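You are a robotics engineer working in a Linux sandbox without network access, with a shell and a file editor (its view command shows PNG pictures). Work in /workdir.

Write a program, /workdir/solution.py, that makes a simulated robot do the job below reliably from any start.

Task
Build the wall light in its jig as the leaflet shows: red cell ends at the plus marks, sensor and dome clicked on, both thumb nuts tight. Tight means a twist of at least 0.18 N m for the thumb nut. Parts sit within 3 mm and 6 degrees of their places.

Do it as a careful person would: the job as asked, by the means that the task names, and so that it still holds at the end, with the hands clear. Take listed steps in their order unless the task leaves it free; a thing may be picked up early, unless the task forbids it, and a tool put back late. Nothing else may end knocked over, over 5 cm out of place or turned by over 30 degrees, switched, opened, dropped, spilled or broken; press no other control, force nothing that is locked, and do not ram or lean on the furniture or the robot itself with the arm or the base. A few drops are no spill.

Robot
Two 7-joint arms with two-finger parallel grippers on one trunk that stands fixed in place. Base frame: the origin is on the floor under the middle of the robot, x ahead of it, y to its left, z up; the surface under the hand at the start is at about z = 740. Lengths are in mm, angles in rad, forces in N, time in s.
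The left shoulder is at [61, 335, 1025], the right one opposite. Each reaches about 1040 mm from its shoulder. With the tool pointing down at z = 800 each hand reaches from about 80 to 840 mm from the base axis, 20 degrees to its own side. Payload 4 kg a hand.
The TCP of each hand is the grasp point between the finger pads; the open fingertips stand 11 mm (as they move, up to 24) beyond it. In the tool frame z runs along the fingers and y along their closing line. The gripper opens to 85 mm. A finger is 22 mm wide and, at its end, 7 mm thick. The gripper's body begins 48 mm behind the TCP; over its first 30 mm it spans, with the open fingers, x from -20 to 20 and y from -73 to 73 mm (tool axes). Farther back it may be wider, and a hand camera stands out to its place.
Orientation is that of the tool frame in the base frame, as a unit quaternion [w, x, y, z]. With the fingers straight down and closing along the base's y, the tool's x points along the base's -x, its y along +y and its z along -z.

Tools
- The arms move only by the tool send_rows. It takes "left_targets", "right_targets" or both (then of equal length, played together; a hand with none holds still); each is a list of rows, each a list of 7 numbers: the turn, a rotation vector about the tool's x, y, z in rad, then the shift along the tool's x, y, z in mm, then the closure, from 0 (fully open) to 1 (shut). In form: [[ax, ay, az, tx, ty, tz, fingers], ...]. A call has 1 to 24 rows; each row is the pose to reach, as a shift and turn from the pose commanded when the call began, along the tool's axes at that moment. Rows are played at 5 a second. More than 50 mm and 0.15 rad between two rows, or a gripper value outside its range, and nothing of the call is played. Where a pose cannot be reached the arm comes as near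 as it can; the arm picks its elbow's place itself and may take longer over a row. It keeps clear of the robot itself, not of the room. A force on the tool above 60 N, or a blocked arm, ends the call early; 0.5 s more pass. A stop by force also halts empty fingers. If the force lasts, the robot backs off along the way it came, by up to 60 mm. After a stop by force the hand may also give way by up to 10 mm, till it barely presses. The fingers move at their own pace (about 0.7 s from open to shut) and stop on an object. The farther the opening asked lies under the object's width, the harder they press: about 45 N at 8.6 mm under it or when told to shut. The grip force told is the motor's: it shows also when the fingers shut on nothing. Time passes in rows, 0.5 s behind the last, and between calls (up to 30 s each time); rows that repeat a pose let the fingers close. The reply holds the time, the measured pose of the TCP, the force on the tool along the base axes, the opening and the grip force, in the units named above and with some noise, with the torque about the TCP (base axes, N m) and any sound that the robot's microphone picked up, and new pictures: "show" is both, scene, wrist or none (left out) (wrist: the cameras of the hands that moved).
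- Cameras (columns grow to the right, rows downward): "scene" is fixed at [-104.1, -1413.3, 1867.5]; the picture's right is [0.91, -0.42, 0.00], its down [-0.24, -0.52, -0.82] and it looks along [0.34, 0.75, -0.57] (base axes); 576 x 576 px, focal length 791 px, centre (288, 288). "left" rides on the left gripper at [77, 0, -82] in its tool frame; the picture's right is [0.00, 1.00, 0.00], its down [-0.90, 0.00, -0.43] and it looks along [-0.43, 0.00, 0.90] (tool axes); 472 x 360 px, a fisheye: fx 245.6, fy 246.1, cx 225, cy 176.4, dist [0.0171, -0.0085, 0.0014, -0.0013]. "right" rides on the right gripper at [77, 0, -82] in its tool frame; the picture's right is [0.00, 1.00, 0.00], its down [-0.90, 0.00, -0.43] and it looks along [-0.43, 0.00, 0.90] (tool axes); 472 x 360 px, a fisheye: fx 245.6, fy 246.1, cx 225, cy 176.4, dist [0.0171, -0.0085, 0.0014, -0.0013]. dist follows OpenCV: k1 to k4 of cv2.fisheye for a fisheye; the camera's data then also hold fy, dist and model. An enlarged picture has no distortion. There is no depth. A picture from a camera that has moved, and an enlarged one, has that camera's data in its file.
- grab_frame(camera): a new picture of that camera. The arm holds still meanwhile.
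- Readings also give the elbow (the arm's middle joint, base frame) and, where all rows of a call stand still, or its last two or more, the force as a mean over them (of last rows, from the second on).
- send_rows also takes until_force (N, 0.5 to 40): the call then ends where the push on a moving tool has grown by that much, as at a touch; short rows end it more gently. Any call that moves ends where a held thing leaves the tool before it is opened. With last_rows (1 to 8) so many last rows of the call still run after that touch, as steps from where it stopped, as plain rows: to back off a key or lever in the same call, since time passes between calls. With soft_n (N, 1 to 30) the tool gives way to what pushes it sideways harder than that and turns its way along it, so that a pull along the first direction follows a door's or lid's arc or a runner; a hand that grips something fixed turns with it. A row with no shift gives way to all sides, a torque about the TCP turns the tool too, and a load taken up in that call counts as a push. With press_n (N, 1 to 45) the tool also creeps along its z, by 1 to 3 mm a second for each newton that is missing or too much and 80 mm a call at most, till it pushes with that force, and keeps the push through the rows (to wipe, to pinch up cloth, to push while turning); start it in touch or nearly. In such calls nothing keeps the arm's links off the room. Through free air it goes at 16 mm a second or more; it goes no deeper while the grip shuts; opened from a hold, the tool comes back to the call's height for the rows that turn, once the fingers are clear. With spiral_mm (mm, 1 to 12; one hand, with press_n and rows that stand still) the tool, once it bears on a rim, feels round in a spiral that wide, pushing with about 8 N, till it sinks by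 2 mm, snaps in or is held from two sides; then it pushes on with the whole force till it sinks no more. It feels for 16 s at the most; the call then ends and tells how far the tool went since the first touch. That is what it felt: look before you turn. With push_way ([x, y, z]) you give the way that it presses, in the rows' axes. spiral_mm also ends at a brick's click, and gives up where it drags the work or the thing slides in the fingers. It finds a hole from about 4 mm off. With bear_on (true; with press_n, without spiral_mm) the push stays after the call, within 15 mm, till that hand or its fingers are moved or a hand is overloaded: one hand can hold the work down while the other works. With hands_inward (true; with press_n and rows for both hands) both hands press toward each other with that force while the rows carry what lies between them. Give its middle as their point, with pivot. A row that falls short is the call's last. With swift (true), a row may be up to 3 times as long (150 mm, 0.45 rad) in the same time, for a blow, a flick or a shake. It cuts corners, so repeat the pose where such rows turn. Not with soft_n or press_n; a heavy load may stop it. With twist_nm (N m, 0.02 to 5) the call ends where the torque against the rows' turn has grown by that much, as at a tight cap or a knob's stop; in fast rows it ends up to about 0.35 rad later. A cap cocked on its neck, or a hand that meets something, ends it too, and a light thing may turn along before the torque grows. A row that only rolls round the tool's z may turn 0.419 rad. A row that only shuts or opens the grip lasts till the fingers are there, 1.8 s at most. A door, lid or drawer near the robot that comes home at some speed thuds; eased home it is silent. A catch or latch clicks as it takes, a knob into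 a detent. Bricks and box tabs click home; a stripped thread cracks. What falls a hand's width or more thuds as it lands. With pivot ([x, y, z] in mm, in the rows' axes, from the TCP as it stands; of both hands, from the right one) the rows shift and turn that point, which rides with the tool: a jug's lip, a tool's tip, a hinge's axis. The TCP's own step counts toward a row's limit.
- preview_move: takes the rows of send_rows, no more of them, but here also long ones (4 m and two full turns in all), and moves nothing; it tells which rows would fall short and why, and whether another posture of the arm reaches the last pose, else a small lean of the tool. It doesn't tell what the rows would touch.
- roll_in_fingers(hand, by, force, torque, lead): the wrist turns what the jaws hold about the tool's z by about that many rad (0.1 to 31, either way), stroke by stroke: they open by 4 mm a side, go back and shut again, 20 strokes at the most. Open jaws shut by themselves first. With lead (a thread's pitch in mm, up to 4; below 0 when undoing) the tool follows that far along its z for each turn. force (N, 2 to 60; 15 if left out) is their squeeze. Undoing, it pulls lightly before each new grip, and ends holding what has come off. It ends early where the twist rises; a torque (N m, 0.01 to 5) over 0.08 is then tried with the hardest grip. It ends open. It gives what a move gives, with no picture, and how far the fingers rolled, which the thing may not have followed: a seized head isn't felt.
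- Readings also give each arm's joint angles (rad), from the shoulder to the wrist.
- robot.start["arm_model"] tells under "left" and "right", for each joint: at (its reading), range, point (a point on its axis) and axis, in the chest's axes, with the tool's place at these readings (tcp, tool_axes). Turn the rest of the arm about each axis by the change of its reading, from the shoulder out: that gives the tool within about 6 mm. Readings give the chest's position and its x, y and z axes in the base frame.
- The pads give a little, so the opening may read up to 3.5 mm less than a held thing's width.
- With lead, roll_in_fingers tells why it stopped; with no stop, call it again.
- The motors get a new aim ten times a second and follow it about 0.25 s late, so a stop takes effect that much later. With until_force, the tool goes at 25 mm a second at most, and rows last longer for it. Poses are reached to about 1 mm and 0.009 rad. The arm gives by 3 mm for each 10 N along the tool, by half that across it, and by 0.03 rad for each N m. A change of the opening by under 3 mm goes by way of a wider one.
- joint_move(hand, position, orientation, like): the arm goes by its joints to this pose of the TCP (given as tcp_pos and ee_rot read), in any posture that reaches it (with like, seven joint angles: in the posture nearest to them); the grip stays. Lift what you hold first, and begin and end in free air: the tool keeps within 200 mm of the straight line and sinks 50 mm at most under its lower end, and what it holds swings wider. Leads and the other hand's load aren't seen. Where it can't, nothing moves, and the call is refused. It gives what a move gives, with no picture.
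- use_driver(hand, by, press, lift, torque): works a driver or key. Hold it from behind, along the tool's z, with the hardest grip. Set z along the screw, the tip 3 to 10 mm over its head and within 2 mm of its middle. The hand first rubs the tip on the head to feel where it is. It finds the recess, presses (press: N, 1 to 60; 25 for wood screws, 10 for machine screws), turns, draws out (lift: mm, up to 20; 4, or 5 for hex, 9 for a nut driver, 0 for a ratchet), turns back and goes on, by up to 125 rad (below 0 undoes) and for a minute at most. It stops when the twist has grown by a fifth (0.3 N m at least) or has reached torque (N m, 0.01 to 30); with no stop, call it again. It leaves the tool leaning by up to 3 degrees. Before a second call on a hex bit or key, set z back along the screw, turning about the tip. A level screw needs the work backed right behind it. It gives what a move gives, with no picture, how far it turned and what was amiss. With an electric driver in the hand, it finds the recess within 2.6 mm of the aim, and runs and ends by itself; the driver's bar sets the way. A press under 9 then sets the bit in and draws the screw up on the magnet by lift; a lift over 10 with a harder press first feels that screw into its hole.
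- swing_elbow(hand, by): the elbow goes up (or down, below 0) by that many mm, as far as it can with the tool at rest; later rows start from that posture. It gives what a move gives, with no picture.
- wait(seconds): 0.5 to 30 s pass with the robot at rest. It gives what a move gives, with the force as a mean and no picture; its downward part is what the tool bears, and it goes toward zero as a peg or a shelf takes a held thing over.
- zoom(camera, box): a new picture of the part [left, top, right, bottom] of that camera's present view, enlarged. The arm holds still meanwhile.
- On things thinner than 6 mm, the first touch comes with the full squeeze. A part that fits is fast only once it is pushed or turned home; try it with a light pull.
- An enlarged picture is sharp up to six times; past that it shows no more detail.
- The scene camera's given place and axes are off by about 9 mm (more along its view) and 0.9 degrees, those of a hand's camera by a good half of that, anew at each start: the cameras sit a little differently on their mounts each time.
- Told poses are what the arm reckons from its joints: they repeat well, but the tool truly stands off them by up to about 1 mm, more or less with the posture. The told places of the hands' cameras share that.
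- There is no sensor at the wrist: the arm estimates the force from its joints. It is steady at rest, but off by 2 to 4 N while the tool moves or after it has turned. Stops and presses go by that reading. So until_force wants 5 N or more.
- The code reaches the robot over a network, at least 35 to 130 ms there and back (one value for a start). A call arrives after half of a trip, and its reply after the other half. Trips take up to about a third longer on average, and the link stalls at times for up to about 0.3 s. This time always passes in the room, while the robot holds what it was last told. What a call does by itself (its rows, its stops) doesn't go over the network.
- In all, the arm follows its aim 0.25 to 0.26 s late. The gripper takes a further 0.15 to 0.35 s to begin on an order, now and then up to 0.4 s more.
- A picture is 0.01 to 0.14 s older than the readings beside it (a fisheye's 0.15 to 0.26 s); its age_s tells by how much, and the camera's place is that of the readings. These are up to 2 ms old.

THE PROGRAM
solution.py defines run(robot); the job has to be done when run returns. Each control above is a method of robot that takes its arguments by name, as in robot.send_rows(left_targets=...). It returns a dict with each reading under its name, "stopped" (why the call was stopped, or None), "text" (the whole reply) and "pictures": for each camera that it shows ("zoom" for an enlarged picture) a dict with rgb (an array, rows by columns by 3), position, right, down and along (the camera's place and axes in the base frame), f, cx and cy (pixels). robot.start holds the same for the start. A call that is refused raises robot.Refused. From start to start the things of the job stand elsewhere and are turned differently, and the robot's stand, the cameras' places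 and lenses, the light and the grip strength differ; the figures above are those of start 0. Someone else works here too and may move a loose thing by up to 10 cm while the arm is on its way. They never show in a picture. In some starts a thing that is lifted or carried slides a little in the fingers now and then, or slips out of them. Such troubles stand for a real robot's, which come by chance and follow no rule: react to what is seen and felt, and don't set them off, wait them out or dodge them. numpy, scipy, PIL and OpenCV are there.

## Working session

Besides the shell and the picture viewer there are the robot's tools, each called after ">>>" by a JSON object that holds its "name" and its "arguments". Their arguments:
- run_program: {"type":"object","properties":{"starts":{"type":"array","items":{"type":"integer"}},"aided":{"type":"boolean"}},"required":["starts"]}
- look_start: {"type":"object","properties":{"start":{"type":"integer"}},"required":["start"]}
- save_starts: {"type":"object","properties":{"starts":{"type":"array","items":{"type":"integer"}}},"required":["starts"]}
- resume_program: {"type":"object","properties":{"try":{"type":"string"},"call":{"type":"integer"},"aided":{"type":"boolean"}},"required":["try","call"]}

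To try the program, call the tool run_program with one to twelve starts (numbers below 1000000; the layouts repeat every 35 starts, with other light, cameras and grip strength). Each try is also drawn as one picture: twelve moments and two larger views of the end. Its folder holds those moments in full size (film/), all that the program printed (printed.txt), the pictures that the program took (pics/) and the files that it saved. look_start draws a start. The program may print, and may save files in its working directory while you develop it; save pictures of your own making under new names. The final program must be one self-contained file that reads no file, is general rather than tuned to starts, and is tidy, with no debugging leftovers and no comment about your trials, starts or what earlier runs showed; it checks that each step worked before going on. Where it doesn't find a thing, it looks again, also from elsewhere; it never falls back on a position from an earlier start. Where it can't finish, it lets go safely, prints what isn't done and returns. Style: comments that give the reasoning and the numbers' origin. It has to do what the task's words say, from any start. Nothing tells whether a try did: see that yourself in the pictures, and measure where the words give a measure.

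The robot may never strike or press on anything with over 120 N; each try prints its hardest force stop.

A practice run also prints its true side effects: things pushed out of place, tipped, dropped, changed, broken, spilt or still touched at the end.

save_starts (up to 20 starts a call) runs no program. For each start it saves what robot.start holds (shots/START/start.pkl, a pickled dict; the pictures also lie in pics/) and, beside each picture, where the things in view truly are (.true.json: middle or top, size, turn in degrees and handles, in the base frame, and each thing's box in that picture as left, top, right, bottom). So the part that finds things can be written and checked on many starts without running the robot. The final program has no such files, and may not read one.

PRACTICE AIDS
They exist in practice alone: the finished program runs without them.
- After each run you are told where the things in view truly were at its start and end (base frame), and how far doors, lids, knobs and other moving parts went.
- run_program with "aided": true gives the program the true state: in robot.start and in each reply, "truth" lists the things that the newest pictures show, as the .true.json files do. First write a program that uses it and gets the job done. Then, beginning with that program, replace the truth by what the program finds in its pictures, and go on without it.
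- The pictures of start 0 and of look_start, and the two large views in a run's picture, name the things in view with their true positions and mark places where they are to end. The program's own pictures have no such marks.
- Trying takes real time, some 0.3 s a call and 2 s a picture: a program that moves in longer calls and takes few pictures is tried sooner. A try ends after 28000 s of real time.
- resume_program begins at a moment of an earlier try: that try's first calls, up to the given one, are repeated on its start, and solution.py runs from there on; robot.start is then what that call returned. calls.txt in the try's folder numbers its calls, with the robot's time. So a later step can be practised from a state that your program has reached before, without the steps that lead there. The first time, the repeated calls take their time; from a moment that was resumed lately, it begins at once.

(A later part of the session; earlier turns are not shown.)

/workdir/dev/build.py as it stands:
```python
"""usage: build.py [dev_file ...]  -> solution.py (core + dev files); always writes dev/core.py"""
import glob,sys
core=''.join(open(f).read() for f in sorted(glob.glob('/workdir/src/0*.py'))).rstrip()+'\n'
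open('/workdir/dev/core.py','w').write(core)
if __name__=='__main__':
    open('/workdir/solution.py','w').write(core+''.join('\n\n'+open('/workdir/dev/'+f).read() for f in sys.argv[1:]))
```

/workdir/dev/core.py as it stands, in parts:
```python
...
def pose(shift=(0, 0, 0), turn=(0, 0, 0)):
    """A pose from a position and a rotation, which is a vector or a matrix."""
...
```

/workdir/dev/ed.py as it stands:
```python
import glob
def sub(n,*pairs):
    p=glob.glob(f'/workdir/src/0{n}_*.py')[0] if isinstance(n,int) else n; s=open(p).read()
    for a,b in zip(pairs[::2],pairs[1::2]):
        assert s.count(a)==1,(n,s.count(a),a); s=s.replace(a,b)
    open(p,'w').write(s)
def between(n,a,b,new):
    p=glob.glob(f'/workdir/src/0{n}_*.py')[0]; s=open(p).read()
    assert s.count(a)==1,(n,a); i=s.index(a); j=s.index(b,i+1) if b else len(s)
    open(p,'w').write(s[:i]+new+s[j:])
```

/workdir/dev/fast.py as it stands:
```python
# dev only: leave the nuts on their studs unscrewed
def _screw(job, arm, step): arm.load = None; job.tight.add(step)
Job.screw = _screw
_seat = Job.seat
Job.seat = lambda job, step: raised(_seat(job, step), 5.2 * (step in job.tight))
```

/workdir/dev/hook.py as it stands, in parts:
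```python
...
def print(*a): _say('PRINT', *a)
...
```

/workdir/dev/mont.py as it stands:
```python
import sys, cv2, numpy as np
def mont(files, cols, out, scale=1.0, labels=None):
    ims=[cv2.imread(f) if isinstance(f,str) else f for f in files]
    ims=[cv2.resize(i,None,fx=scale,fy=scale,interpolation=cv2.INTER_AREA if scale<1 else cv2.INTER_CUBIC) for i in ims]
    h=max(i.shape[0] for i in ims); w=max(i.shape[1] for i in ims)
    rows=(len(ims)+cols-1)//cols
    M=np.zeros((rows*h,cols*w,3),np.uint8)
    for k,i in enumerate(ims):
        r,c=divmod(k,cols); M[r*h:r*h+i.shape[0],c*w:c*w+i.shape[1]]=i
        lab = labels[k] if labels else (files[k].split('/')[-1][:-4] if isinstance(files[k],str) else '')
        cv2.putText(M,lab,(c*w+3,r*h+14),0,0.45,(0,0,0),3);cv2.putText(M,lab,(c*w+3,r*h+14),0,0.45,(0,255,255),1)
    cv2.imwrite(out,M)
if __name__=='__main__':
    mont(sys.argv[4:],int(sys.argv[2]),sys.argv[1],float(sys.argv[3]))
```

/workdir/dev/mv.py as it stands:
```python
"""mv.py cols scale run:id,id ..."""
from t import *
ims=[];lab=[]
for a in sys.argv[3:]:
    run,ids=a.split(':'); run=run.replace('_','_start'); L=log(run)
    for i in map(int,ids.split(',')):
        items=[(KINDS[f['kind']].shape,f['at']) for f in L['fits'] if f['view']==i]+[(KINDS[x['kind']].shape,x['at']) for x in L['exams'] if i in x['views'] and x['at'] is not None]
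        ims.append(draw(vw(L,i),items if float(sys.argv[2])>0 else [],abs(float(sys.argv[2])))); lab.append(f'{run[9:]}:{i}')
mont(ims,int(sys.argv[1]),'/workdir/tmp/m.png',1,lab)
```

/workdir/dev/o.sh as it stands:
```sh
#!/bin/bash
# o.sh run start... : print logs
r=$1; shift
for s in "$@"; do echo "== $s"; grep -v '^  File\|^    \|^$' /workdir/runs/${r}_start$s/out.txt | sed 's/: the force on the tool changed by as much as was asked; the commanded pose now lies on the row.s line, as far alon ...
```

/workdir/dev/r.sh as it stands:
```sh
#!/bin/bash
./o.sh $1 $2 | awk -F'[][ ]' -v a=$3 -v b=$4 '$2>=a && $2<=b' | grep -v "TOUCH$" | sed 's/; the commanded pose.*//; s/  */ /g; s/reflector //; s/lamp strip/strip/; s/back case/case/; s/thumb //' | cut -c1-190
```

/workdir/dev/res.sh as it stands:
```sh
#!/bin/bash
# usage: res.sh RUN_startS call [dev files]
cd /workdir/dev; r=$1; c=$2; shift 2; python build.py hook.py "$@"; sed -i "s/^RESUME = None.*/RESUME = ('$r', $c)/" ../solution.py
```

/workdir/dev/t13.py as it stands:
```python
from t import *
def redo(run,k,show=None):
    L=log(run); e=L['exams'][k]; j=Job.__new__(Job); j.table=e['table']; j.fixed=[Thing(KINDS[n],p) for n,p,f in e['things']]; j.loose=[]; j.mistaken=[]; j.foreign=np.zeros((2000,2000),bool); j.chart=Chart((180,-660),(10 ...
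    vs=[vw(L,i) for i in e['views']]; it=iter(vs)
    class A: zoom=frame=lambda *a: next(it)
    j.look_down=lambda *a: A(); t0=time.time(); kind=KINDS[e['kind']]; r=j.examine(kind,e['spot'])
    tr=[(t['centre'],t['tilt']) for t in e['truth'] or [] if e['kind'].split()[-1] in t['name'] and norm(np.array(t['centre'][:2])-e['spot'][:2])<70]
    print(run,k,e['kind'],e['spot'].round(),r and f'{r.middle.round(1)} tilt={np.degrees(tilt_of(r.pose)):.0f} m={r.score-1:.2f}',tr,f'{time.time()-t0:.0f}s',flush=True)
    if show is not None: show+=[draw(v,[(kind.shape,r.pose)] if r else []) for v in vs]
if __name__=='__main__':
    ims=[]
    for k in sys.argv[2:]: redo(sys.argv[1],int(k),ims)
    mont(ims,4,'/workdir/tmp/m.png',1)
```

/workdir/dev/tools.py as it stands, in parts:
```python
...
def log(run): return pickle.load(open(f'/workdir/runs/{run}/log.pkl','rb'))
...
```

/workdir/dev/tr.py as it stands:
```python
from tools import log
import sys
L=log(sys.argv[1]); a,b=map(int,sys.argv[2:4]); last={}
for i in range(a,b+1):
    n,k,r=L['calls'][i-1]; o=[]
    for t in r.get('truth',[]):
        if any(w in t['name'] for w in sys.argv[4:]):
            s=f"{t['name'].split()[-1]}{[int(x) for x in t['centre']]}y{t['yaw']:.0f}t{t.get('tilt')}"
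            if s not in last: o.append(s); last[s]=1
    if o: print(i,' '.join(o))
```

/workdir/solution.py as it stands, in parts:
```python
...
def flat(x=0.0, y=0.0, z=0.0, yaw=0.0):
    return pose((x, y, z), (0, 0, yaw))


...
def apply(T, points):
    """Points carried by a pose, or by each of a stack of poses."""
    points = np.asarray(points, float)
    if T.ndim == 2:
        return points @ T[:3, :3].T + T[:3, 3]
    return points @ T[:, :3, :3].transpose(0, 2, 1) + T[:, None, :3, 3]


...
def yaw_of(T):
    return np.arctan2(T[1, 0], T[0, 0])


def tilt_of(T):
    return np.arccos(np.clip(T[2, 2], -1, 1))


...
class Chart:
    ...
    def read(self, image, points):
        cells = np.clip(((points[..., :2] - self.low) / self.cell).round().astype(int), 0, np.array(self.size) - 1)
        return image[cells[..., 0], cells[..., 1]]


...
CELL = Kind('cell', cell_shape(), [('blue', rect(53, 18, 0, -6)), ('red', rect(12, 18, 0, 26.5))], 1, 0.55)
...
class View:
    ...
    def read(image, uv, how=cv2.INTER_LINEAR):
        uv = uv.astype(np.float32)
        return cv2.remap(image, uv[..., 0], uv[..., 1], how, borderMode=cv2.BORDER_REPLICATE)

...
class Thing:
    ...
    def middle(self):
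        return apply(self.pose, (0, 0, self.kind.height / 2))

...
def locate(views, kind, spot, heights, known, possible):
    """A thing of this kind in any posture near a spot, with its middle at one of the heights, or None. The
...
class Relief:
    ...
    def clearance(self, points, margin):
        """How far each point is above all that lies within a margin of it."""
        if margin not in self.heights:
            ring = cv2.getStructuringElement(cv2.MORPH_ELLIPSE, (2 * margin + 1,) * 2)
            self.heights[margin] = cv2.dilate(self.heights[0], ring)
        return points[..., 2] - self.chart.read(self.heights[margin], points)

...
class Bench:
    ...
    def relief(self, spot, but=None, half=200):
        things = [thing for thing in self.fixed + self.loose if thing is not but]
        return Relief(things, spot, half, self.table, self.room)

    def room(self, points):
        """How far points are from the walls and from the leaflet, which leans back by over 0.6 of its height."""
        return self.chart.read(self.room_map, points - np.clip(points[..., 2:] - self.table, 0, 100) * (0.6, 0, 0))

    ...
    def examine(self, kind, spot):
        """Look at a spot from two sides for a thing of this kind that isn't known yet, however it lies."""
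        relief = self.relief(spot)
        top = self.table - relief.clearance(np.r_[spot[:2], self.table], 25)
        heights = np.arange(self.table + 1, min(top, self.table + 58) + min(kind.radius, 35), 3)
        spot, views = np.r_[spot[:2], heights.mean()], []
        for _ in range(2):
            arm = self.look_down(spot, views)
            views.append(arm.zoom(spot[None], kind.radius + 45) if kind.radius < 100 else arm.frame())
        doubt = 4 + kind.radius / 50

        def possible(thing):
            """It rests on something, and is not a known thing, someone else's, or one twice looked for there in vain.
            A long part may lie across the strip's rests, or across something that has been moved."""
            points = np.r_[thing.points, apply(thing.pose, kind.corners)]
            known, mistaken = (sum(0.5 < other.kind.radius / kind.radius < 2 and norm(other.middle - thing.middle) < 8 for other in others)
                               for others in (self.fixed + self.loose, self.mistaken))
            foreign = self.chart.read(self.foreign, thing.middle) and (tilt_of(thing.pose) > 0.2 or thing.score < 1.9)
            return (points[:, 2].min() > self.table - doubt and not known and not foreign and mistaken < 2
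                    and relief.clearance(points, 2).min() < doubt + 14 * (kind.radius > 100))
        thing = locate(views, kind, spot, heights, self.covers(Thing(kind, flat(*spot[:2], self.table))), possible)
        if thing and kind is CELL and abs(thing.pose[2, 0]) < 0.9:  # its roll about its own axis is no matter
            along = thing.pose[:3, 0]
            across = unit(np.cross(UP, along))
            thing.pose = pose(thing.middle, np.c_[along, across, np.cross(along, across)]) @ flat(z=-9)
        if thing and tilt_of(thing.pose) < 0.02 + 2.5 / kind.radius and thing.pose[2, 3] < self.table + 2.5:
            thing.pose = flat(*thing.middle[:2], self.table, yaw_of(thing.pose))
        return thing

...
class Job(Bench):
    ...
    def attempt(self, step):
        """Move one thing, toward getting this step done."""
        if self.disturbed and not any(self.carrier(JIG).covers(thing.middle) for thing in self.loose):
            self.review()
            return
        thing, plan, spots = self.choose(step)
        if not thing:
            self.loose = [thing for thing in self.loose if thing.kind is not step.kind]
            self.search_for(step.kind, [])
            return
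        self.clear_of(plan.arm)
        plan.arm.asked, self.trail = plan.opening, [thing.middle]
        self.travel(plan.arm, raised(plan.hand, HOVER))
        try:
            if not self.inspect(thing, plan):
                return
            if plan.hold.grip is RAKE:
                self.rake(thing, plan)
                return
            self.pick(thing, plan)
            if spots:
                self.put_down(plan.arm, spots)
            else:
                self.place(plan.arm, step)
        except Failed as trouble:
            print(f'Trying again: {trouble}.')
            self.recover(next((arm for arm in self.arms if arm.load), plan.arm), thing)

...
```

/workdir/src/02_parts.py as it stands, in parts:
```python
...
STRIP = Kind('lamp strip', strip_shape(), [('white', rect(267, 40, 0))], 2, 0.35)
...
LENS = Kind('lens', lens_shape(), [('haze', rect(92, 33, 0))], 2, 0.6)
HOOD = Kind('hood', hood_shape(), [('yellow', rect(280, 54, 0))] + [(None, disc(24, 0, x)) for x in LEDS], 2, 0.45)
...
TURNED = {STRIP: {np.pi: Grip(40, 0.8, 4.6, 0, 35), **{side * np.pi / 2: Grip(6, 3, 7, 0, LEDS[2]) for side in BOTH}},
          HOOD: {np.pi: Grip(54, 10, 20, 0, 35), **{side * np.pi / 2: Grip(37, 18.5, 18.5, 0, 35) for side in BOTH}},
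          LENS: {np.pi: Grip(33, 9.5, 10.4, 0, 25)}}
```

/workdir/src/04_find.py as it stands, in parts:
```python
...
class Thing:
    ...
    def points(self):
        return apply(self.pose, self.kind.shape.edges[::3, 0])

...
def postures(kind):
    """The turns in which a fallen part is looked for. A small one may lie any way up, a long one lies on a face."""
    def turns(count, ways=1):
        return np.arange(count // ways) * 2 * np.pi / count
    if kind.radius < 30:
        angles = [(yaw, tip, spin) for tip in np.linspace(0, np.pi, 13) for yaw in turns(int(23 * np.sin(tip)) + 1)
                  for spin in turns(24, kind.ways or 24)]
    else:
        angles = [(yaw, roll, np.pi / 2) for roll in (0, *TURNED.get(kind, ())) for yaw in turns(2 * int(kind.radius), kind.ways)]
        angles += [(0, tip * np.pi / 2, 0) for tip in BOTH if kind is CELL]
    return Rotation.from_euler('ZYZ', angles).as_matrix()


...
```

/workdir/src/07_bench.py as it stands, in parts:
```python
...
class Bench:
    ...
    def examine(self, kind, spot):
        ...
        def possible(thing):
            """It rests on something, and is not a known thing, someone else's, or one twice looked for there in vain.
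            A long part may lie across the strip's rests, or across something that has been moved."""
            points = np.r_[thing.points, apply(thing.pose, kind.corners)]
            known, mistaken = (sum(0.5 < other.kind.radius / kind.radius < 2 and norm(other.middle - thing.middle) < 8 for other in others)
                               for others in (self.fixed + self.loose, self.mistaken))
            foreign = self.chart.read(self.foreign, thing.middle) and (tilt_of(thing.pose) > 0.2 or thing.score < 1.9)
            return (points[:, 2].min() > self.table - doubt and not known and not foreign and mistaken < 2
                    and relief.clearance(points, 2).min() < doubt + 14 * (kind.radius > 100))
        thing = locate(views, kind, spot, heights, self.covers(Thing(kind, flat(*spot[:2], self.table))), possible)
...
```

```bash
cd /workdir/dev; python t13.py 046_start48 1 2; python t13.py 046_start56 3 4 5; cat > t39.py <<'E'
from t13 import *
L=log('046_start48'); 
import tools
e=dict(L['exams'][2]); e['views']=[59,[i for i,v in enumerate(L['views']) if v['call']>222][0]]
for i,v in enumerate(L['views']):
    if 218<v['call']<236: print(i,v['call'],v['hand'][:3,3])
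E
python t39.py
```

```text
046_start48 1 sensor [651. 114. 748.] [651.  111.5 750.1] tilt=148 m=1.39 [([651.0, 111.0, 750.0], 147)] 6s
046_start48 2 sensor [468.  50. 748.] [466.7  50.4 747.8] tilt=90 m=1.13 [([466.0, 48.0, 750.0], 90)] 6s
046_start56 3 lamp strip [662. 101. 748.] [654.4  87.9 761.1] tilt=93 m=0.99 [([663.0, 95.0, 760.0], 70)] 16s
046_start56 4 lamp strip [713. 149. 748.] None [] 14s
046_start56 5 lamp strip [533.  65. 746.] None [] 12s
65 224 [469.5  40.5 825.5]
66 227 [469.5  44.3 769.7]
67 229 [582.1  91.6 825.5]
```

View /workdir/tmp/m.png

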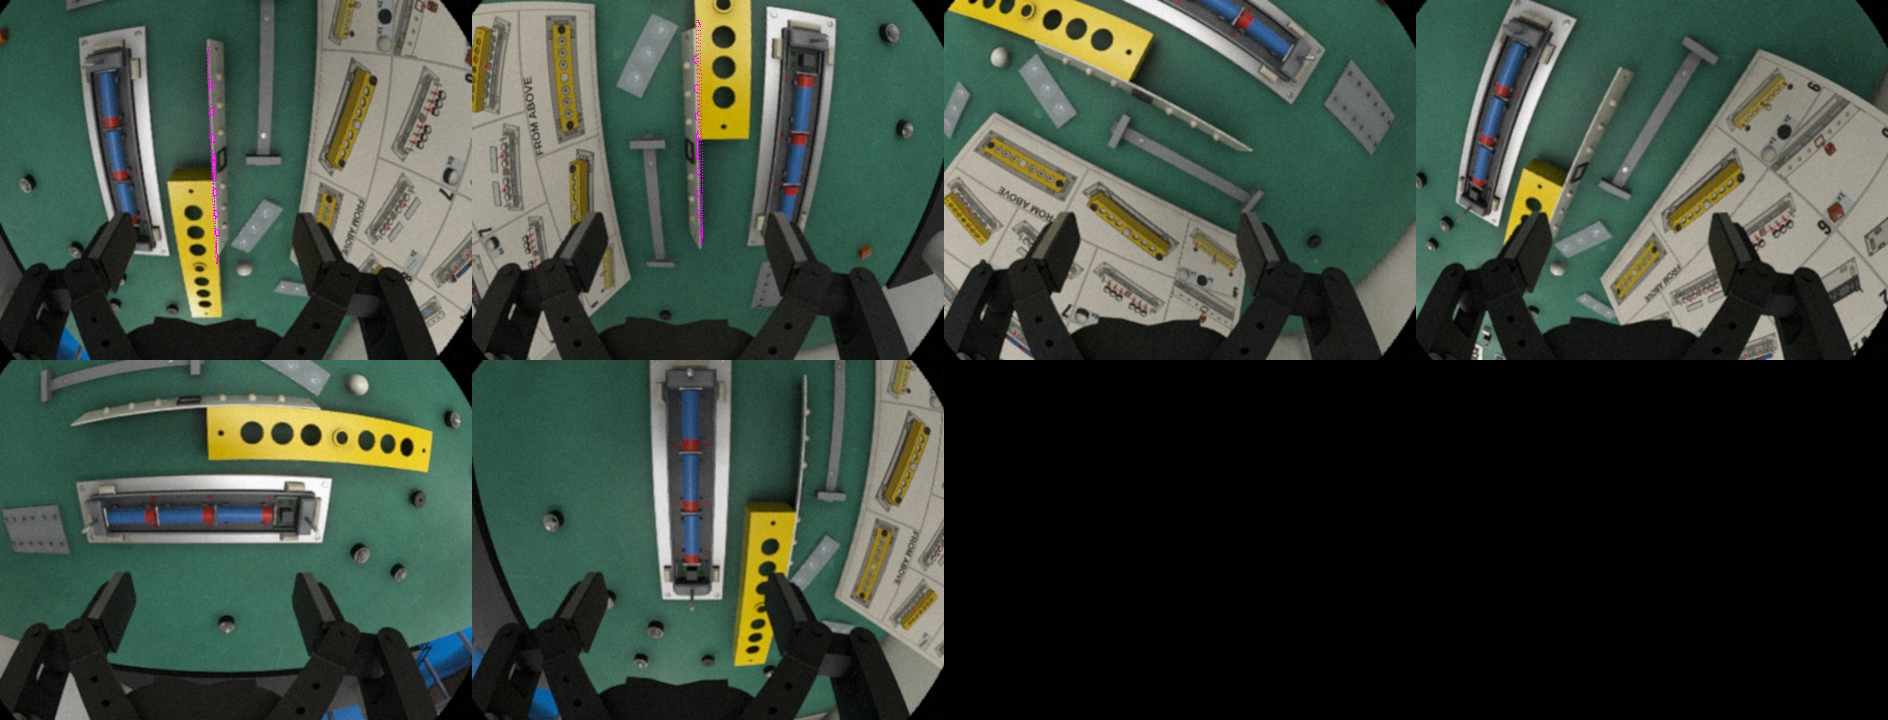

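```bash
cd /workdir/dev; cat > /tmp/e.py <<'E'
from ed import *
sub(4,"""a long one lies on a face.""","""a long one lies level.""",
"""        angles = [(yaw, roll, np.pi / 2) for roll in (0, *TURNED.get(kind, ())) for yaw in turns(2 * int(kind.radius), kind.ways)]
""","""        rolls = turns({LENS: 2, HOOD: 4, STRIP: 6}.get(kind, 1))  # the thin strip may lean against something
        angles = [(yaw, roll, np.pi / 2) for roll in rolls for yaw in turns(2 * int(kind.radius), kind.ways)]
""")
sub(7,"""            return (points[:, 2].min() > self.table - doubt and not known and not foreign and mistaken < 2
""","""            balancing = kind is STRIP and abs(thing.pose[2, 2]) < 0.17  # seen edge-on it would fit any straight line
            return (points[:, 2].min() > self.table - doubt and not (known or foreign or balancing) and mistaken < 2
""")
E
PYTHONPATH=. python /tmp/e.py; cat > t39.py <<'E'
from t13 import *
ims=[]
for r,k in (('046_start48',2),('046_start56',3),('046_start42',2),('046_start42',3)): redo(r,k,ims)
mont([cv2.resize(i,(400,330)) for i in ims],4,'/workdir/tmp/m.png',1)
E
python t39.py
```

```text
046_start48 2 sensor [468.  50. 748.] [466.7  50.4 747.8] tilt=90 m=1.13 [([466.0, 48.0, 750.0], 90)] 6s
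046_start56 3 lamp strip [662. 101. 748.] [664.4  95.7 758.7] tilt=70 m=1.09 [([663.0, 95.0, 760.0], 70)] 18s
046_start42 2 lamp strip [610.  25. 755.] [608.4  31.3 738.9] tilt=4 m=1.41 [([608.0, 30.0, 743.0], 0)] 22s
046_start42 3 lamp strip [608.  25. 748.] [608.7  29.9 743.1] tilt=0 m=1.52 [([608.0, 30.0, 743.0], 0)] 23s
```

View /workdir/tmp/m.png

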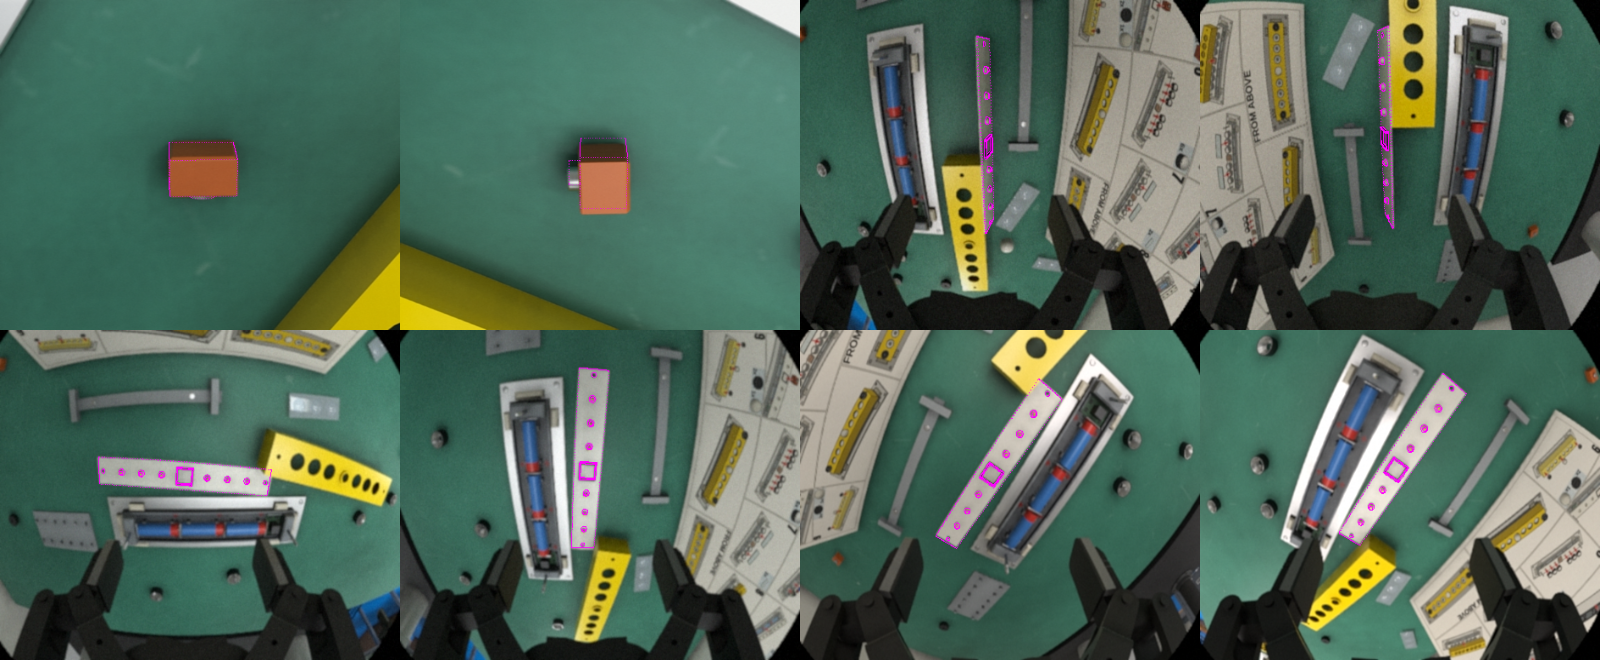

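```bash
cd /workdir/dev; cat > /tmp/e.py <<'E'
from ed import *
sub(7,"""        if thing and tilt_of(thing.pose) < 0.02 + 2.5 / kind.radius and thing.pose[2, 3] < self.table + 2.5:
            thing.pose = flat(*thing.middle[:2], self.table, yaw_of(thing.pose))
""","""        underside = apply(thing.pose, kind.corners * (1, 1, 0))[:, 2] - self.table
        if underside.mean() < 2.5 and underside.max() < doubt:  # it stands on the mat
            thing.pose = flat(*thing.middle[:2], self.table, yaw_of(thing.pose))
""","""        if thing and kind is CELL and abs""","""        if not thing:
            return None
        if kind is CELL and abs""")
E
PYTHONPATH=. python /tmp/e.py; ./res.sh 046_start56 123 fast.py; echo "del STEPS[7:]" >> ../solution.py
```

```text
(no output)
```

>>> {"name": "resume_program", "arguments": {"try": "046_start56", "call": 133, "aided": true}}

```text
start 56: the program ran to its end; ended at 486 s after 112 calls; force stops 0; side effects: none; picture: runs/047_start56/film.png
truly, at the start (base frame, mm): back case middle [635.0, 282.0, 771.0], turned -94.0 degrees; light hood middle [630.0, -65.0, 761.0], turned -89.0 degrees; lamp strip middle [715.0, 190.0, 755.0], turned -90.0 degrees; lithium cell middle [386.0, 375.0, 749.0], turned -51.0 degrees; lithium cell middle [550.0, 287.0, 749.0], turned -126.0 degrees; lithium cell middle [400.0, 139.0, 749.0], turned -69.0 degrees; driver board middle [753.0, 381.0, 749.0], turned 125.0 degrees; reflector cup middle [693.0, -281.0, 748.0], turned -168.0 degrees; reflector cup middle [400.0, -77.0, 748.0], turned 107.0 degrees; reflector cup middle [471.0, -140.0, 748.0], turned -60.0 degrees; reflector cup middle [342.0, 55.0, 748.0], turned -5.0 degrees; reflector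 cup middle [432.0, -233.0, 748.0], turned -42.0 degrees; reflector cup middle [619.0, -395.0, 748.0], turned 152.0 degrees; triple lens middle [711.0, -14.0, 745.0], turned -119.0 degrees; triple lens middle [803.0, -164.0, 745.0], turned -19.0 degrees; sensor block middle [336.0, 295.0, 749.0], turned 107.0 degrees
truly, at the end (base frame, mm): back case middle [533.0, 90.0, 777.0], turned -90.0 degrees; light hood middle [630.0, -65.0, 761.0], turned -89.0 degrees; lamp strip middle [533.0, 89.0, 774.0], turned -90.0 degrees; lithium cell middle [533.0, 103.0, 759.0], turned -90.0 degrees; lithium cell middle [533.0, 172.0, 759.0], turned -90.0 degrees; lithium cell middle [533.0, 35.0, 759.0], turned -90.0 degrees; driver board middle [533.0, -15.0, 759.0], turned 90.0 degrees; reflector cup middle [693.0, -281.0, 748.0], turned -168.0 degrees; reflector cup middle [400.0, -77.0, 748.0], turned 107.0 degrees; reflector cup middle [471.0, -140.0, 748.0], turned -60.0 degrees; reflector cup middle [342.0, 55.0, 748.0], turned -5.0 degrees; reflector cup middle [432.0, -233.0, 748.0], turned -42.0 degrees; reflector cup middle [619.0, -395.0, 748.0], turned 152.0 degrees; triple lens middle [711.0, -14.0, 745.0], turned -119.0 degrees; triple lens middle [803.0, -164.0, 745.0], turned -19.0 degrees; sensor block middle [533.0, 89.0, 782.0], turned 90.0 degrees
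```

```bash
cd /workdir/dev; ls ../runs | tail -1; ./r.sh 047 56 0 200 | cut -c1-150 | head -70; python tr.py 047_start56 1 60 strip | tr '\n' ' '
```

```text
047_start56
== 56
[2 0] STEP 5 strip
[3 254] PICK strip [715. 190. 755.] tilt=0 left cost=0.4 open=58 lean=[-0. -0. 0.] yaw=90
[4 254] fit#0 v2 strip m=0.09 d=[-9.69 2.66 0.2 ] [ 0 0 -3] z=752.2
[5 254] fit#1 v2 strip m=0.09 d=[-1.39 -0.31 -0.41] [ 0 0 -11] z=751.9
[5 254] PRINT Trying again: the strip is not where it was seen.
[15 268] EXAMINE#0 v6 strip [714. 189. 748.] -> [762.3 118.4 766.2] tilt=112 m=1.18 cpu=13
[15 268] STEP 5 strip
[16 285] PICK strip [762. 118. 766.] tilt=112 left cost=12.6 open=24 lean=[-90. 0. 0.] yaw=-91
[17 285] fit#2 v7 strip m=0.34 d=[ 1.15 -0.11 0.08] [-28 10 0] z=767.3
[18 285] fit#3 v7 strip m=0.51 d=[-0.04 0.02 -0.13] [-28 -1 0] z=767.7
[18 285] PRINT Trying again: the strip is not where it was seen.
[26 300] EXAMINE#1 v11 strip [715. 148. 748.] -> None cpu=13
[33 322] EXAMINE#2 v14 strip [662. 104. 748.] -> [659.4 95.7 759.6] tilt=112 m=1.52 cpu=14
[33 322] STEP 5 strip
[34 340] PICK strip [659. 96. 760.] tilt=112 left cost=13.3 open=24 lean=[-90. 0. 0.] yaw=-89
[35 340] fit#4 v15 strip m=0.34 d=[ 2.2 -0.82 -2.21] [17 11 6] z=760.8
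[36 340] fit#5 v15 strip m=0.43 d=[-0.32 -0.2 -0.03] [ 7 -1 -2] z=760.7
[36 340] PRINT Trying again: the strip is not where it was seen.
[44 352] EXAMINE#3 v19 strip [662. 104. 748.] -> [664.4 96.2 758.5] tilt=70 m=1.11 cpu=17
[44 352] STEP 5 strip
[46 371] reg v20 err=[ 1.1 0.1 -0.4] 1 m=0.45
[46 371] carrier d=[ 0.02 -0.03 0. ] [0 0 0] m=0.41
[46 371] fit#6 v20 driver board m=0.42 d=[-0.21 -0.01 -0.29] [2 7 7] z=749.5
[46 371] SEAT driver board shows=True sits=True off=[-0.23 0.02 -0.29] [2 7 8]
[48 373] reg v21 err=[ 1.1 -0.2 0.3] 2 m=0.45
[48 373] carrier d=[-0.05 0.01 0. ] [0 0 0] m=0.48
[48 373] fit#7 v21 cell m=0.68 d=[-0.79 0.7 0.18] [ 0 -5 0] z=750.0
[48 373] SEAT cell shows=True sits=True off=[-0.74 0.69 0.18] [ 0 -5 -1]
[50 375] reg v22 err=[ 1.1 -0. 0.3] 1 m=0.50
[50 375] carrier d=[-0.04 0.03 0. ] [0 0 0] m=0.51
[50 375] fit#8 v22 cell m=0.66 d=[-0.38 -0.26 0.12] [ 0 -5 2] z=749.9
[50 375] SEAT cell shows=True sits=True off=[-0.34 -0.29 0.12] [ 0 -5 2]
[52 377] reg v23 err=[1.5 0.4 1.4] 2 m=0.44
[52 377] carrier d=[0. 0.06 0. ] [ 0 0 -1] m=0.45
[52 377] fit#9 v23 cell m=0.62 d=[ 0.06 -0.2 0.14] [ 0 17 -6] z=749.9
[52 377] SEAT cell shows=True sits=True off=[ 0.06 -0.25 0.14] [ 0 17 -5]
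[52 377] STEP 5 strip
[54 384] elbow [ 277. 56.1 1259.9] -> [ 307.9 159.9 1318.9]
[54 384] PICK strip [664. 96. 759.] tilt=70 left cost=12.8 open=24 lean=[-90. 0. 0.] yaw=92
[55 384] fit#10 v24 strip m=0.47 d=[-0.14 1.53 0.31] [-15 3 -2] z=759.0
[56 384] fit#11 v24 strip m=0.46 d=[0. 0.26 0.35] [-3 3 0] z=759.3
[57 388] lowered err=[ 0.2 -0.2 -0. ] [-2 0 3] F=[ 0.1 -0.2 0.2]
[58 389] gripped w=6.3 dheld=[ 0.27 0.28 -0.08] [-1 -3 -2] F=[ 0.2 -0.3 0.3]
[58 389] PUTDOWN [420. 120. 740.]
[62 400] elbow [ 195.1 -369.1 1420.9] -> [ 195. -370. 1420.9]
[64 403] elbow [ 233. -459. 1386.] -> [ 224.9 -396. 1406. ]
[66 406] elbow [ 222. 303. 1411.8] -> [ 221.9 302. 1412. ]
[74 419] elbow [ 228.1 403.8 1404. ] -> [ 216. 374.9 1413.1]
[82 437] lowered err=[-0.1 0.5 8.9] [ 0 3 -3] F=[-1.3 -0.4 1.4]
[84 439] STEP 5 strip
[86 447] PICK strip [420. 120. 743.] tilt=0 left cost=6.8 open=43 lean=[-0. -0. 0.] yaw=-90
[87 447] fit#12 v26 strip m=0.69 d=[-0.62 0.51 -0.1 ] [ 0 1 -5] z=739.9
[88 447] fit#13 v26 strip m=0.69 d=[-0.37 -0.32 0.15] [0 0 1] z=739.9
[89 451] lowered err=[-1.7 -0.5 0.2] [-4 1 -1] F=[-1.2 0.2 0.5]
[91 452] fit#14 v28 strip m=0.63 d=[ 0.17 0.13 -0.07] [-1 1 -1] z=739.9
[91 452] gripped w=24.8 dheld=[-0.21 0.08 -0.51] [-2 -4 0] F=[-1.7 0.5 0.2]
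[94 455] fit#15 v29 strip m=0.58 d=[-0.06 0.05 -0.04] [0 1 0] z=828.5
[94 455] fit#16 v29 strip m=0.58 d=[-0.06 0.05 -0.04] [1 2 0] z=828.5
[94 455] hold d=[-0.03 0.05 -0. ] [0 1 0]
[94 455] reg v30 err=[ 1. -0.5 -0.4] 1 m=0.45
[94 455] carrier d=[0.06 0.02 0. ] [0 0 0] m=0.41
[96 460] lowered err=[-0.5 -0.6 0.3] [ 7 -1 -7] F=[-0.9 0.5 4.7]
[96 460] INSERT strip ok=True calls=2
[99 463] reg v31 err=[ 0.3 -0.6 0.5] -0 m=0.47
[99 463] carrier d=[ 0.05 -0.03 0. ] [ 0 0 -1] m=0.49
[99 463] fit#17 v31 strip m=0.64 d=[ 0.4 -0.56 -0.23] [ 2 2 -2] z=770.6
[99 463] SEAT strip shows=True sits=True off=[ 0.36 -0.53 -0.23] [ 2 2 -1]
[99 463] STEP 6 sensor
[100 466] PICK sensor [336. 294. 749.] tilt=0 left cost=2.6 open=38 lean=[-0. -0. 0.] yaw=-72
1 strip[663, 95, 760]y-89t70 58 strip[664, 95, 760]y-88t71 59 strip[366, 90, 869]y180t91 60 strip[366, 90, 869]y-180t91 
```

```bash
cd /workdir/dev; cat > /tmp/e.py <<'E'
from ed import *
between(7,"        def possible(thing):","        thing = locate(",'''        def possible(thing):
            """It rests on something, and is not a known thing, someone else's, or one twice looked for there in vain.
            A long part may lie across the strip's rests, or across something that has been moved."""
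            points = np.r_[thing.points, apply(thing.pose, kind.corners)]
            known, mistaken = (sum(0.5 < other.kind.radius / kind.radius < 2 and norm(other.middle - thing.middle) < 8
                                   for other in others) for others in (self.fixed + self.loose, self.mistaken))
            foreign = self.chart.read(self.foreign, thing.middle) and (tilt_of(thing.pose) > 0.2 or thing.score < 1.9)
            sunk = points[:, 2].min() < self.table - doubt or self.room(thing.middle) < -5
            afloat = relief.clearance(points, 2).min() > doubt + 14 * (kind.radius > 100)
            on_edge = kind is STRIP and abs(thing.pose[2, 2]) < 0.17  # seen so, it would fit any straight line
            return not (known or mistaken > 1 or foreign or sunk or afloat or on_edge)
''')
E
PYTHONPATH=. python /tmp/e.py; ./res.sh 046_start42 325 fast.py; echo "del STEPS[18:]" >> ../solution.py
```

```text
(no output)
```

>>> {"name": "resume_program", "arguments": {"try": "046_start42", "call": 336, "aided": true}}

```text
start 42: the program ran to its end; ended at 933 s after 191 calls; force stops 0; side effects: none; picture: runs/048_start42/film.png
truly, at the start (base frame, mm): back case middle [623.0, 182.0, 771.0], turned -86.0 degrees; light hood middle [624.0, -220.0, 761.0], turned -100.0 degrees; lamp strip middle [715.0, 90.0, 755.0], turned -90.0 degrees; lithium cell middle [343.0, 167.0, 749.0], turned 62.0 degrees; lithium cell middle [427.0, 248.0, 749.0], turned 179.0 degrees; lithium cell middle [339.0, 30.0, 749.0], turned -36.0 degrees; driver board middle [734.0, 295.0, 749.0], turned -100.0 degrees; reflector cup middle [370.0, 93.0, 748.0], turned 176.0 degrees; reflector cup middle [420.0, -62.0, 748.0], turned -134.0 degrees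; reflector cup middle [330.0, -195.0, 748.0], turned -96.0 degrees; reflector cup middle [532.0, -328.0, 748.0], turned -99.0 degrees; reflector cup middle [455.0, -126.0, 748.0], turned -61.0 degrees; reflector cup middle [571.0, -431.0, 748.0], turned 71.0 degrees; triple lens middle [715.0, -163.0, 745.0], turned -86.0 degrees; triple lens middle [854.0, -316.0, 745.0], turned 132.0 degrees; sensor block middle [813.0, 352.0, 749.0], turned 68.0 degrees
truly, at the end (base frame, mm): back case middle [533.0, -10.0, 777.0], turned -90.0 degrees; light hood middle [534.0, -11.0, 779.0], turned -90.0 degrees; thumb nut middle [425.0, -1.0, 753.0], turned 12.0 degrees; thumb nut middle [669.0, -447.0, 747.0], turned -9.0 degrees; plug block middle [593.0, -620.0, 750.0], turned -90.0 degrees; lower shell middle [513.0, -691.0, 751.0], turned -90.0 degrees; torch battery middle [598.0, -690.0, 752.0], turned -90.0 degrees
```

```bash
cd /workdir/dev; ./r.sh 048 42 0 300 | cut -c1-130 | grep -v elbow | head -70; grep -n "STEP 6 " ../runs/046_start48/out.txt | head -8
```

```text
== 42
[2 0] STEP 17 nut
[4 618] PICK nut [529. 397. 748.] tilt=0 left cost=0.4 open=43 lean=[-0. -0. 0.] yaw=-15
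[5 618] fit#0 v2 nut m=0.01 d=[-8.9 -5.33 0.13] [0 0 0] z=740.1
[5 618] PRINT Trying again: the nut is not where it was seen.
[15 634] EXAMINE#0 v5 nut [716. 187. 748.] -> None cpu=2
[44 681] EXAMINE#1 v17 nut [530. 114. 746.] -> None cpu=2
[48 687] EXAMINE#2 v19 nut [531. 64. 746.] -> None cpu=2
[52 694] EXAMINE#3 v21 nut [531. 14. 746.] -> None cpu=2
[56 700] EXAMINE#4 v23 nut [531. -36. 746.] -> None cpu=2
[60 707] EXAMINE#5 v25 nut [531. -86. 746.] -> None cpu=2
[69 721] EXAMINE#6 v27 nut [ 531. -136. 746.] -> None cpu=2
[76 732] EXAMINE#7 v29 nut [527. 219. 740.] -> None cpu=2
[80 739] EXAMINE#8 v31 nut [487. 218. 740.] -> None cpu=2
[84 745] EXAMINE#9 v33 nut [527. 264. 740.] -> None cpu=2
[88 751] EXAMINE#10 v35 nut [487. 263. 740.] -> [519. 268.4 754.5] tilt=17 m=0.53 cpu=2
[88 751] STEP 17 nut
[90 758] PICK nut [519. 268. 755.] tilt=17 left cost=1.4 open=43 lean=[-0. -0. 0.] yaw=-90
[91 758] fit#1 v36 nut m=0.15 d=[ 2.52 1.97 -2.46] [-5 -5 1] z=744.3
[92 761] lowered err=[ 0.8 -0.2 1.6] [-4 -2 2] F=[0. 0.5 3.9]
[93 763] gripped w=26.9 dheld=[ 0.35 -0.14 -1.21] [-5 4 -1] F=[0.7 0.4 2.7]
[93 763] PUTDOWN [420. 0. 740.]
[95 769] lowered err=[-0.2 0.1 -0.3] [ 1 -1 -3] F=[-1.1 -0.3 2.4]
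[97 772] STEP 17 nut
[98 774] PICK nut [420. 0. 748.] tilt=0 left cost=0.9 open=43 lean=[-0. -0. 0.] yaw=-90
[99 774] fit#2 v37 nut m=0.15 d=[-3. 4.3 0.5] [0 0 0] z=740.5
[99 774] PRINT Trying again: the nut is not where it was seen.
[107 784] EXAMINE#11 v40 nut [425. -1. 748.] -> None cpu=2
[141 844] EXAMINE#12 v52 nut [531. 14. 746.] -> None cpu=2
[145 851] EXAMINE#13 v54 nut [531. -36. 746.] -> None cpu=2
[149 858] EXAMINE#14 v56 nut [531. 64. 746.] -> None cpu=2
[153 865] EXAMINE#15 v58 nut [531. -86. 746.] -> None cpu=2
[159 876] EXAMINE#16 v60 nut [530. 114. 746.] -> None cpu=2
[164 887] EXAMINE#17 v62 nut [ 531. -136. 746.] -> None cpu=2
[170 898] EXAMINE#18 v64 nut [527. 219. 740.] -> None cpu=2
[174 904] EXAMINE#19 v66 nut [487. 218. 740.] -> None cpu=2
[178 911] EXAMINE#20 v68 nut [527. 264. 740.] -> None cpu=2
[182 917] EXAMINE#21 v70 nut [487. 263. 740.] -> None cpu=2
[186 923] EXAMINE#22 v72 nut [527. 309. 740.] -> None cpu=2
[190 929] EXAMINE#23 v74 nut [487. 308. 740.] -> None cpu=2
[190 929] PRINT Giving up: a nut is nowhere to be seen. Not done: thumb nut
[191 933] END real 450 cpu 52
132:[113 199] STEP 6 sensor
141:[129 227] STEP 6 sensor
142:[129 227] STEP 6 sensor
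152:[140 257] STEP 6 sensor
161:[157 293] STEP 6 sensor
168:[165 319] STEP 6 sensor
236:[222 396] STEP 6 sensor
237:[222 396] STEP 6 sensor
```

```bash
cd /workdir/dev; python tr.py 048_start42 80 110 nut; python mv.py 4 0.68 048_42:32,33,34,35,36,37,39,40
```

```text
(no output)
```

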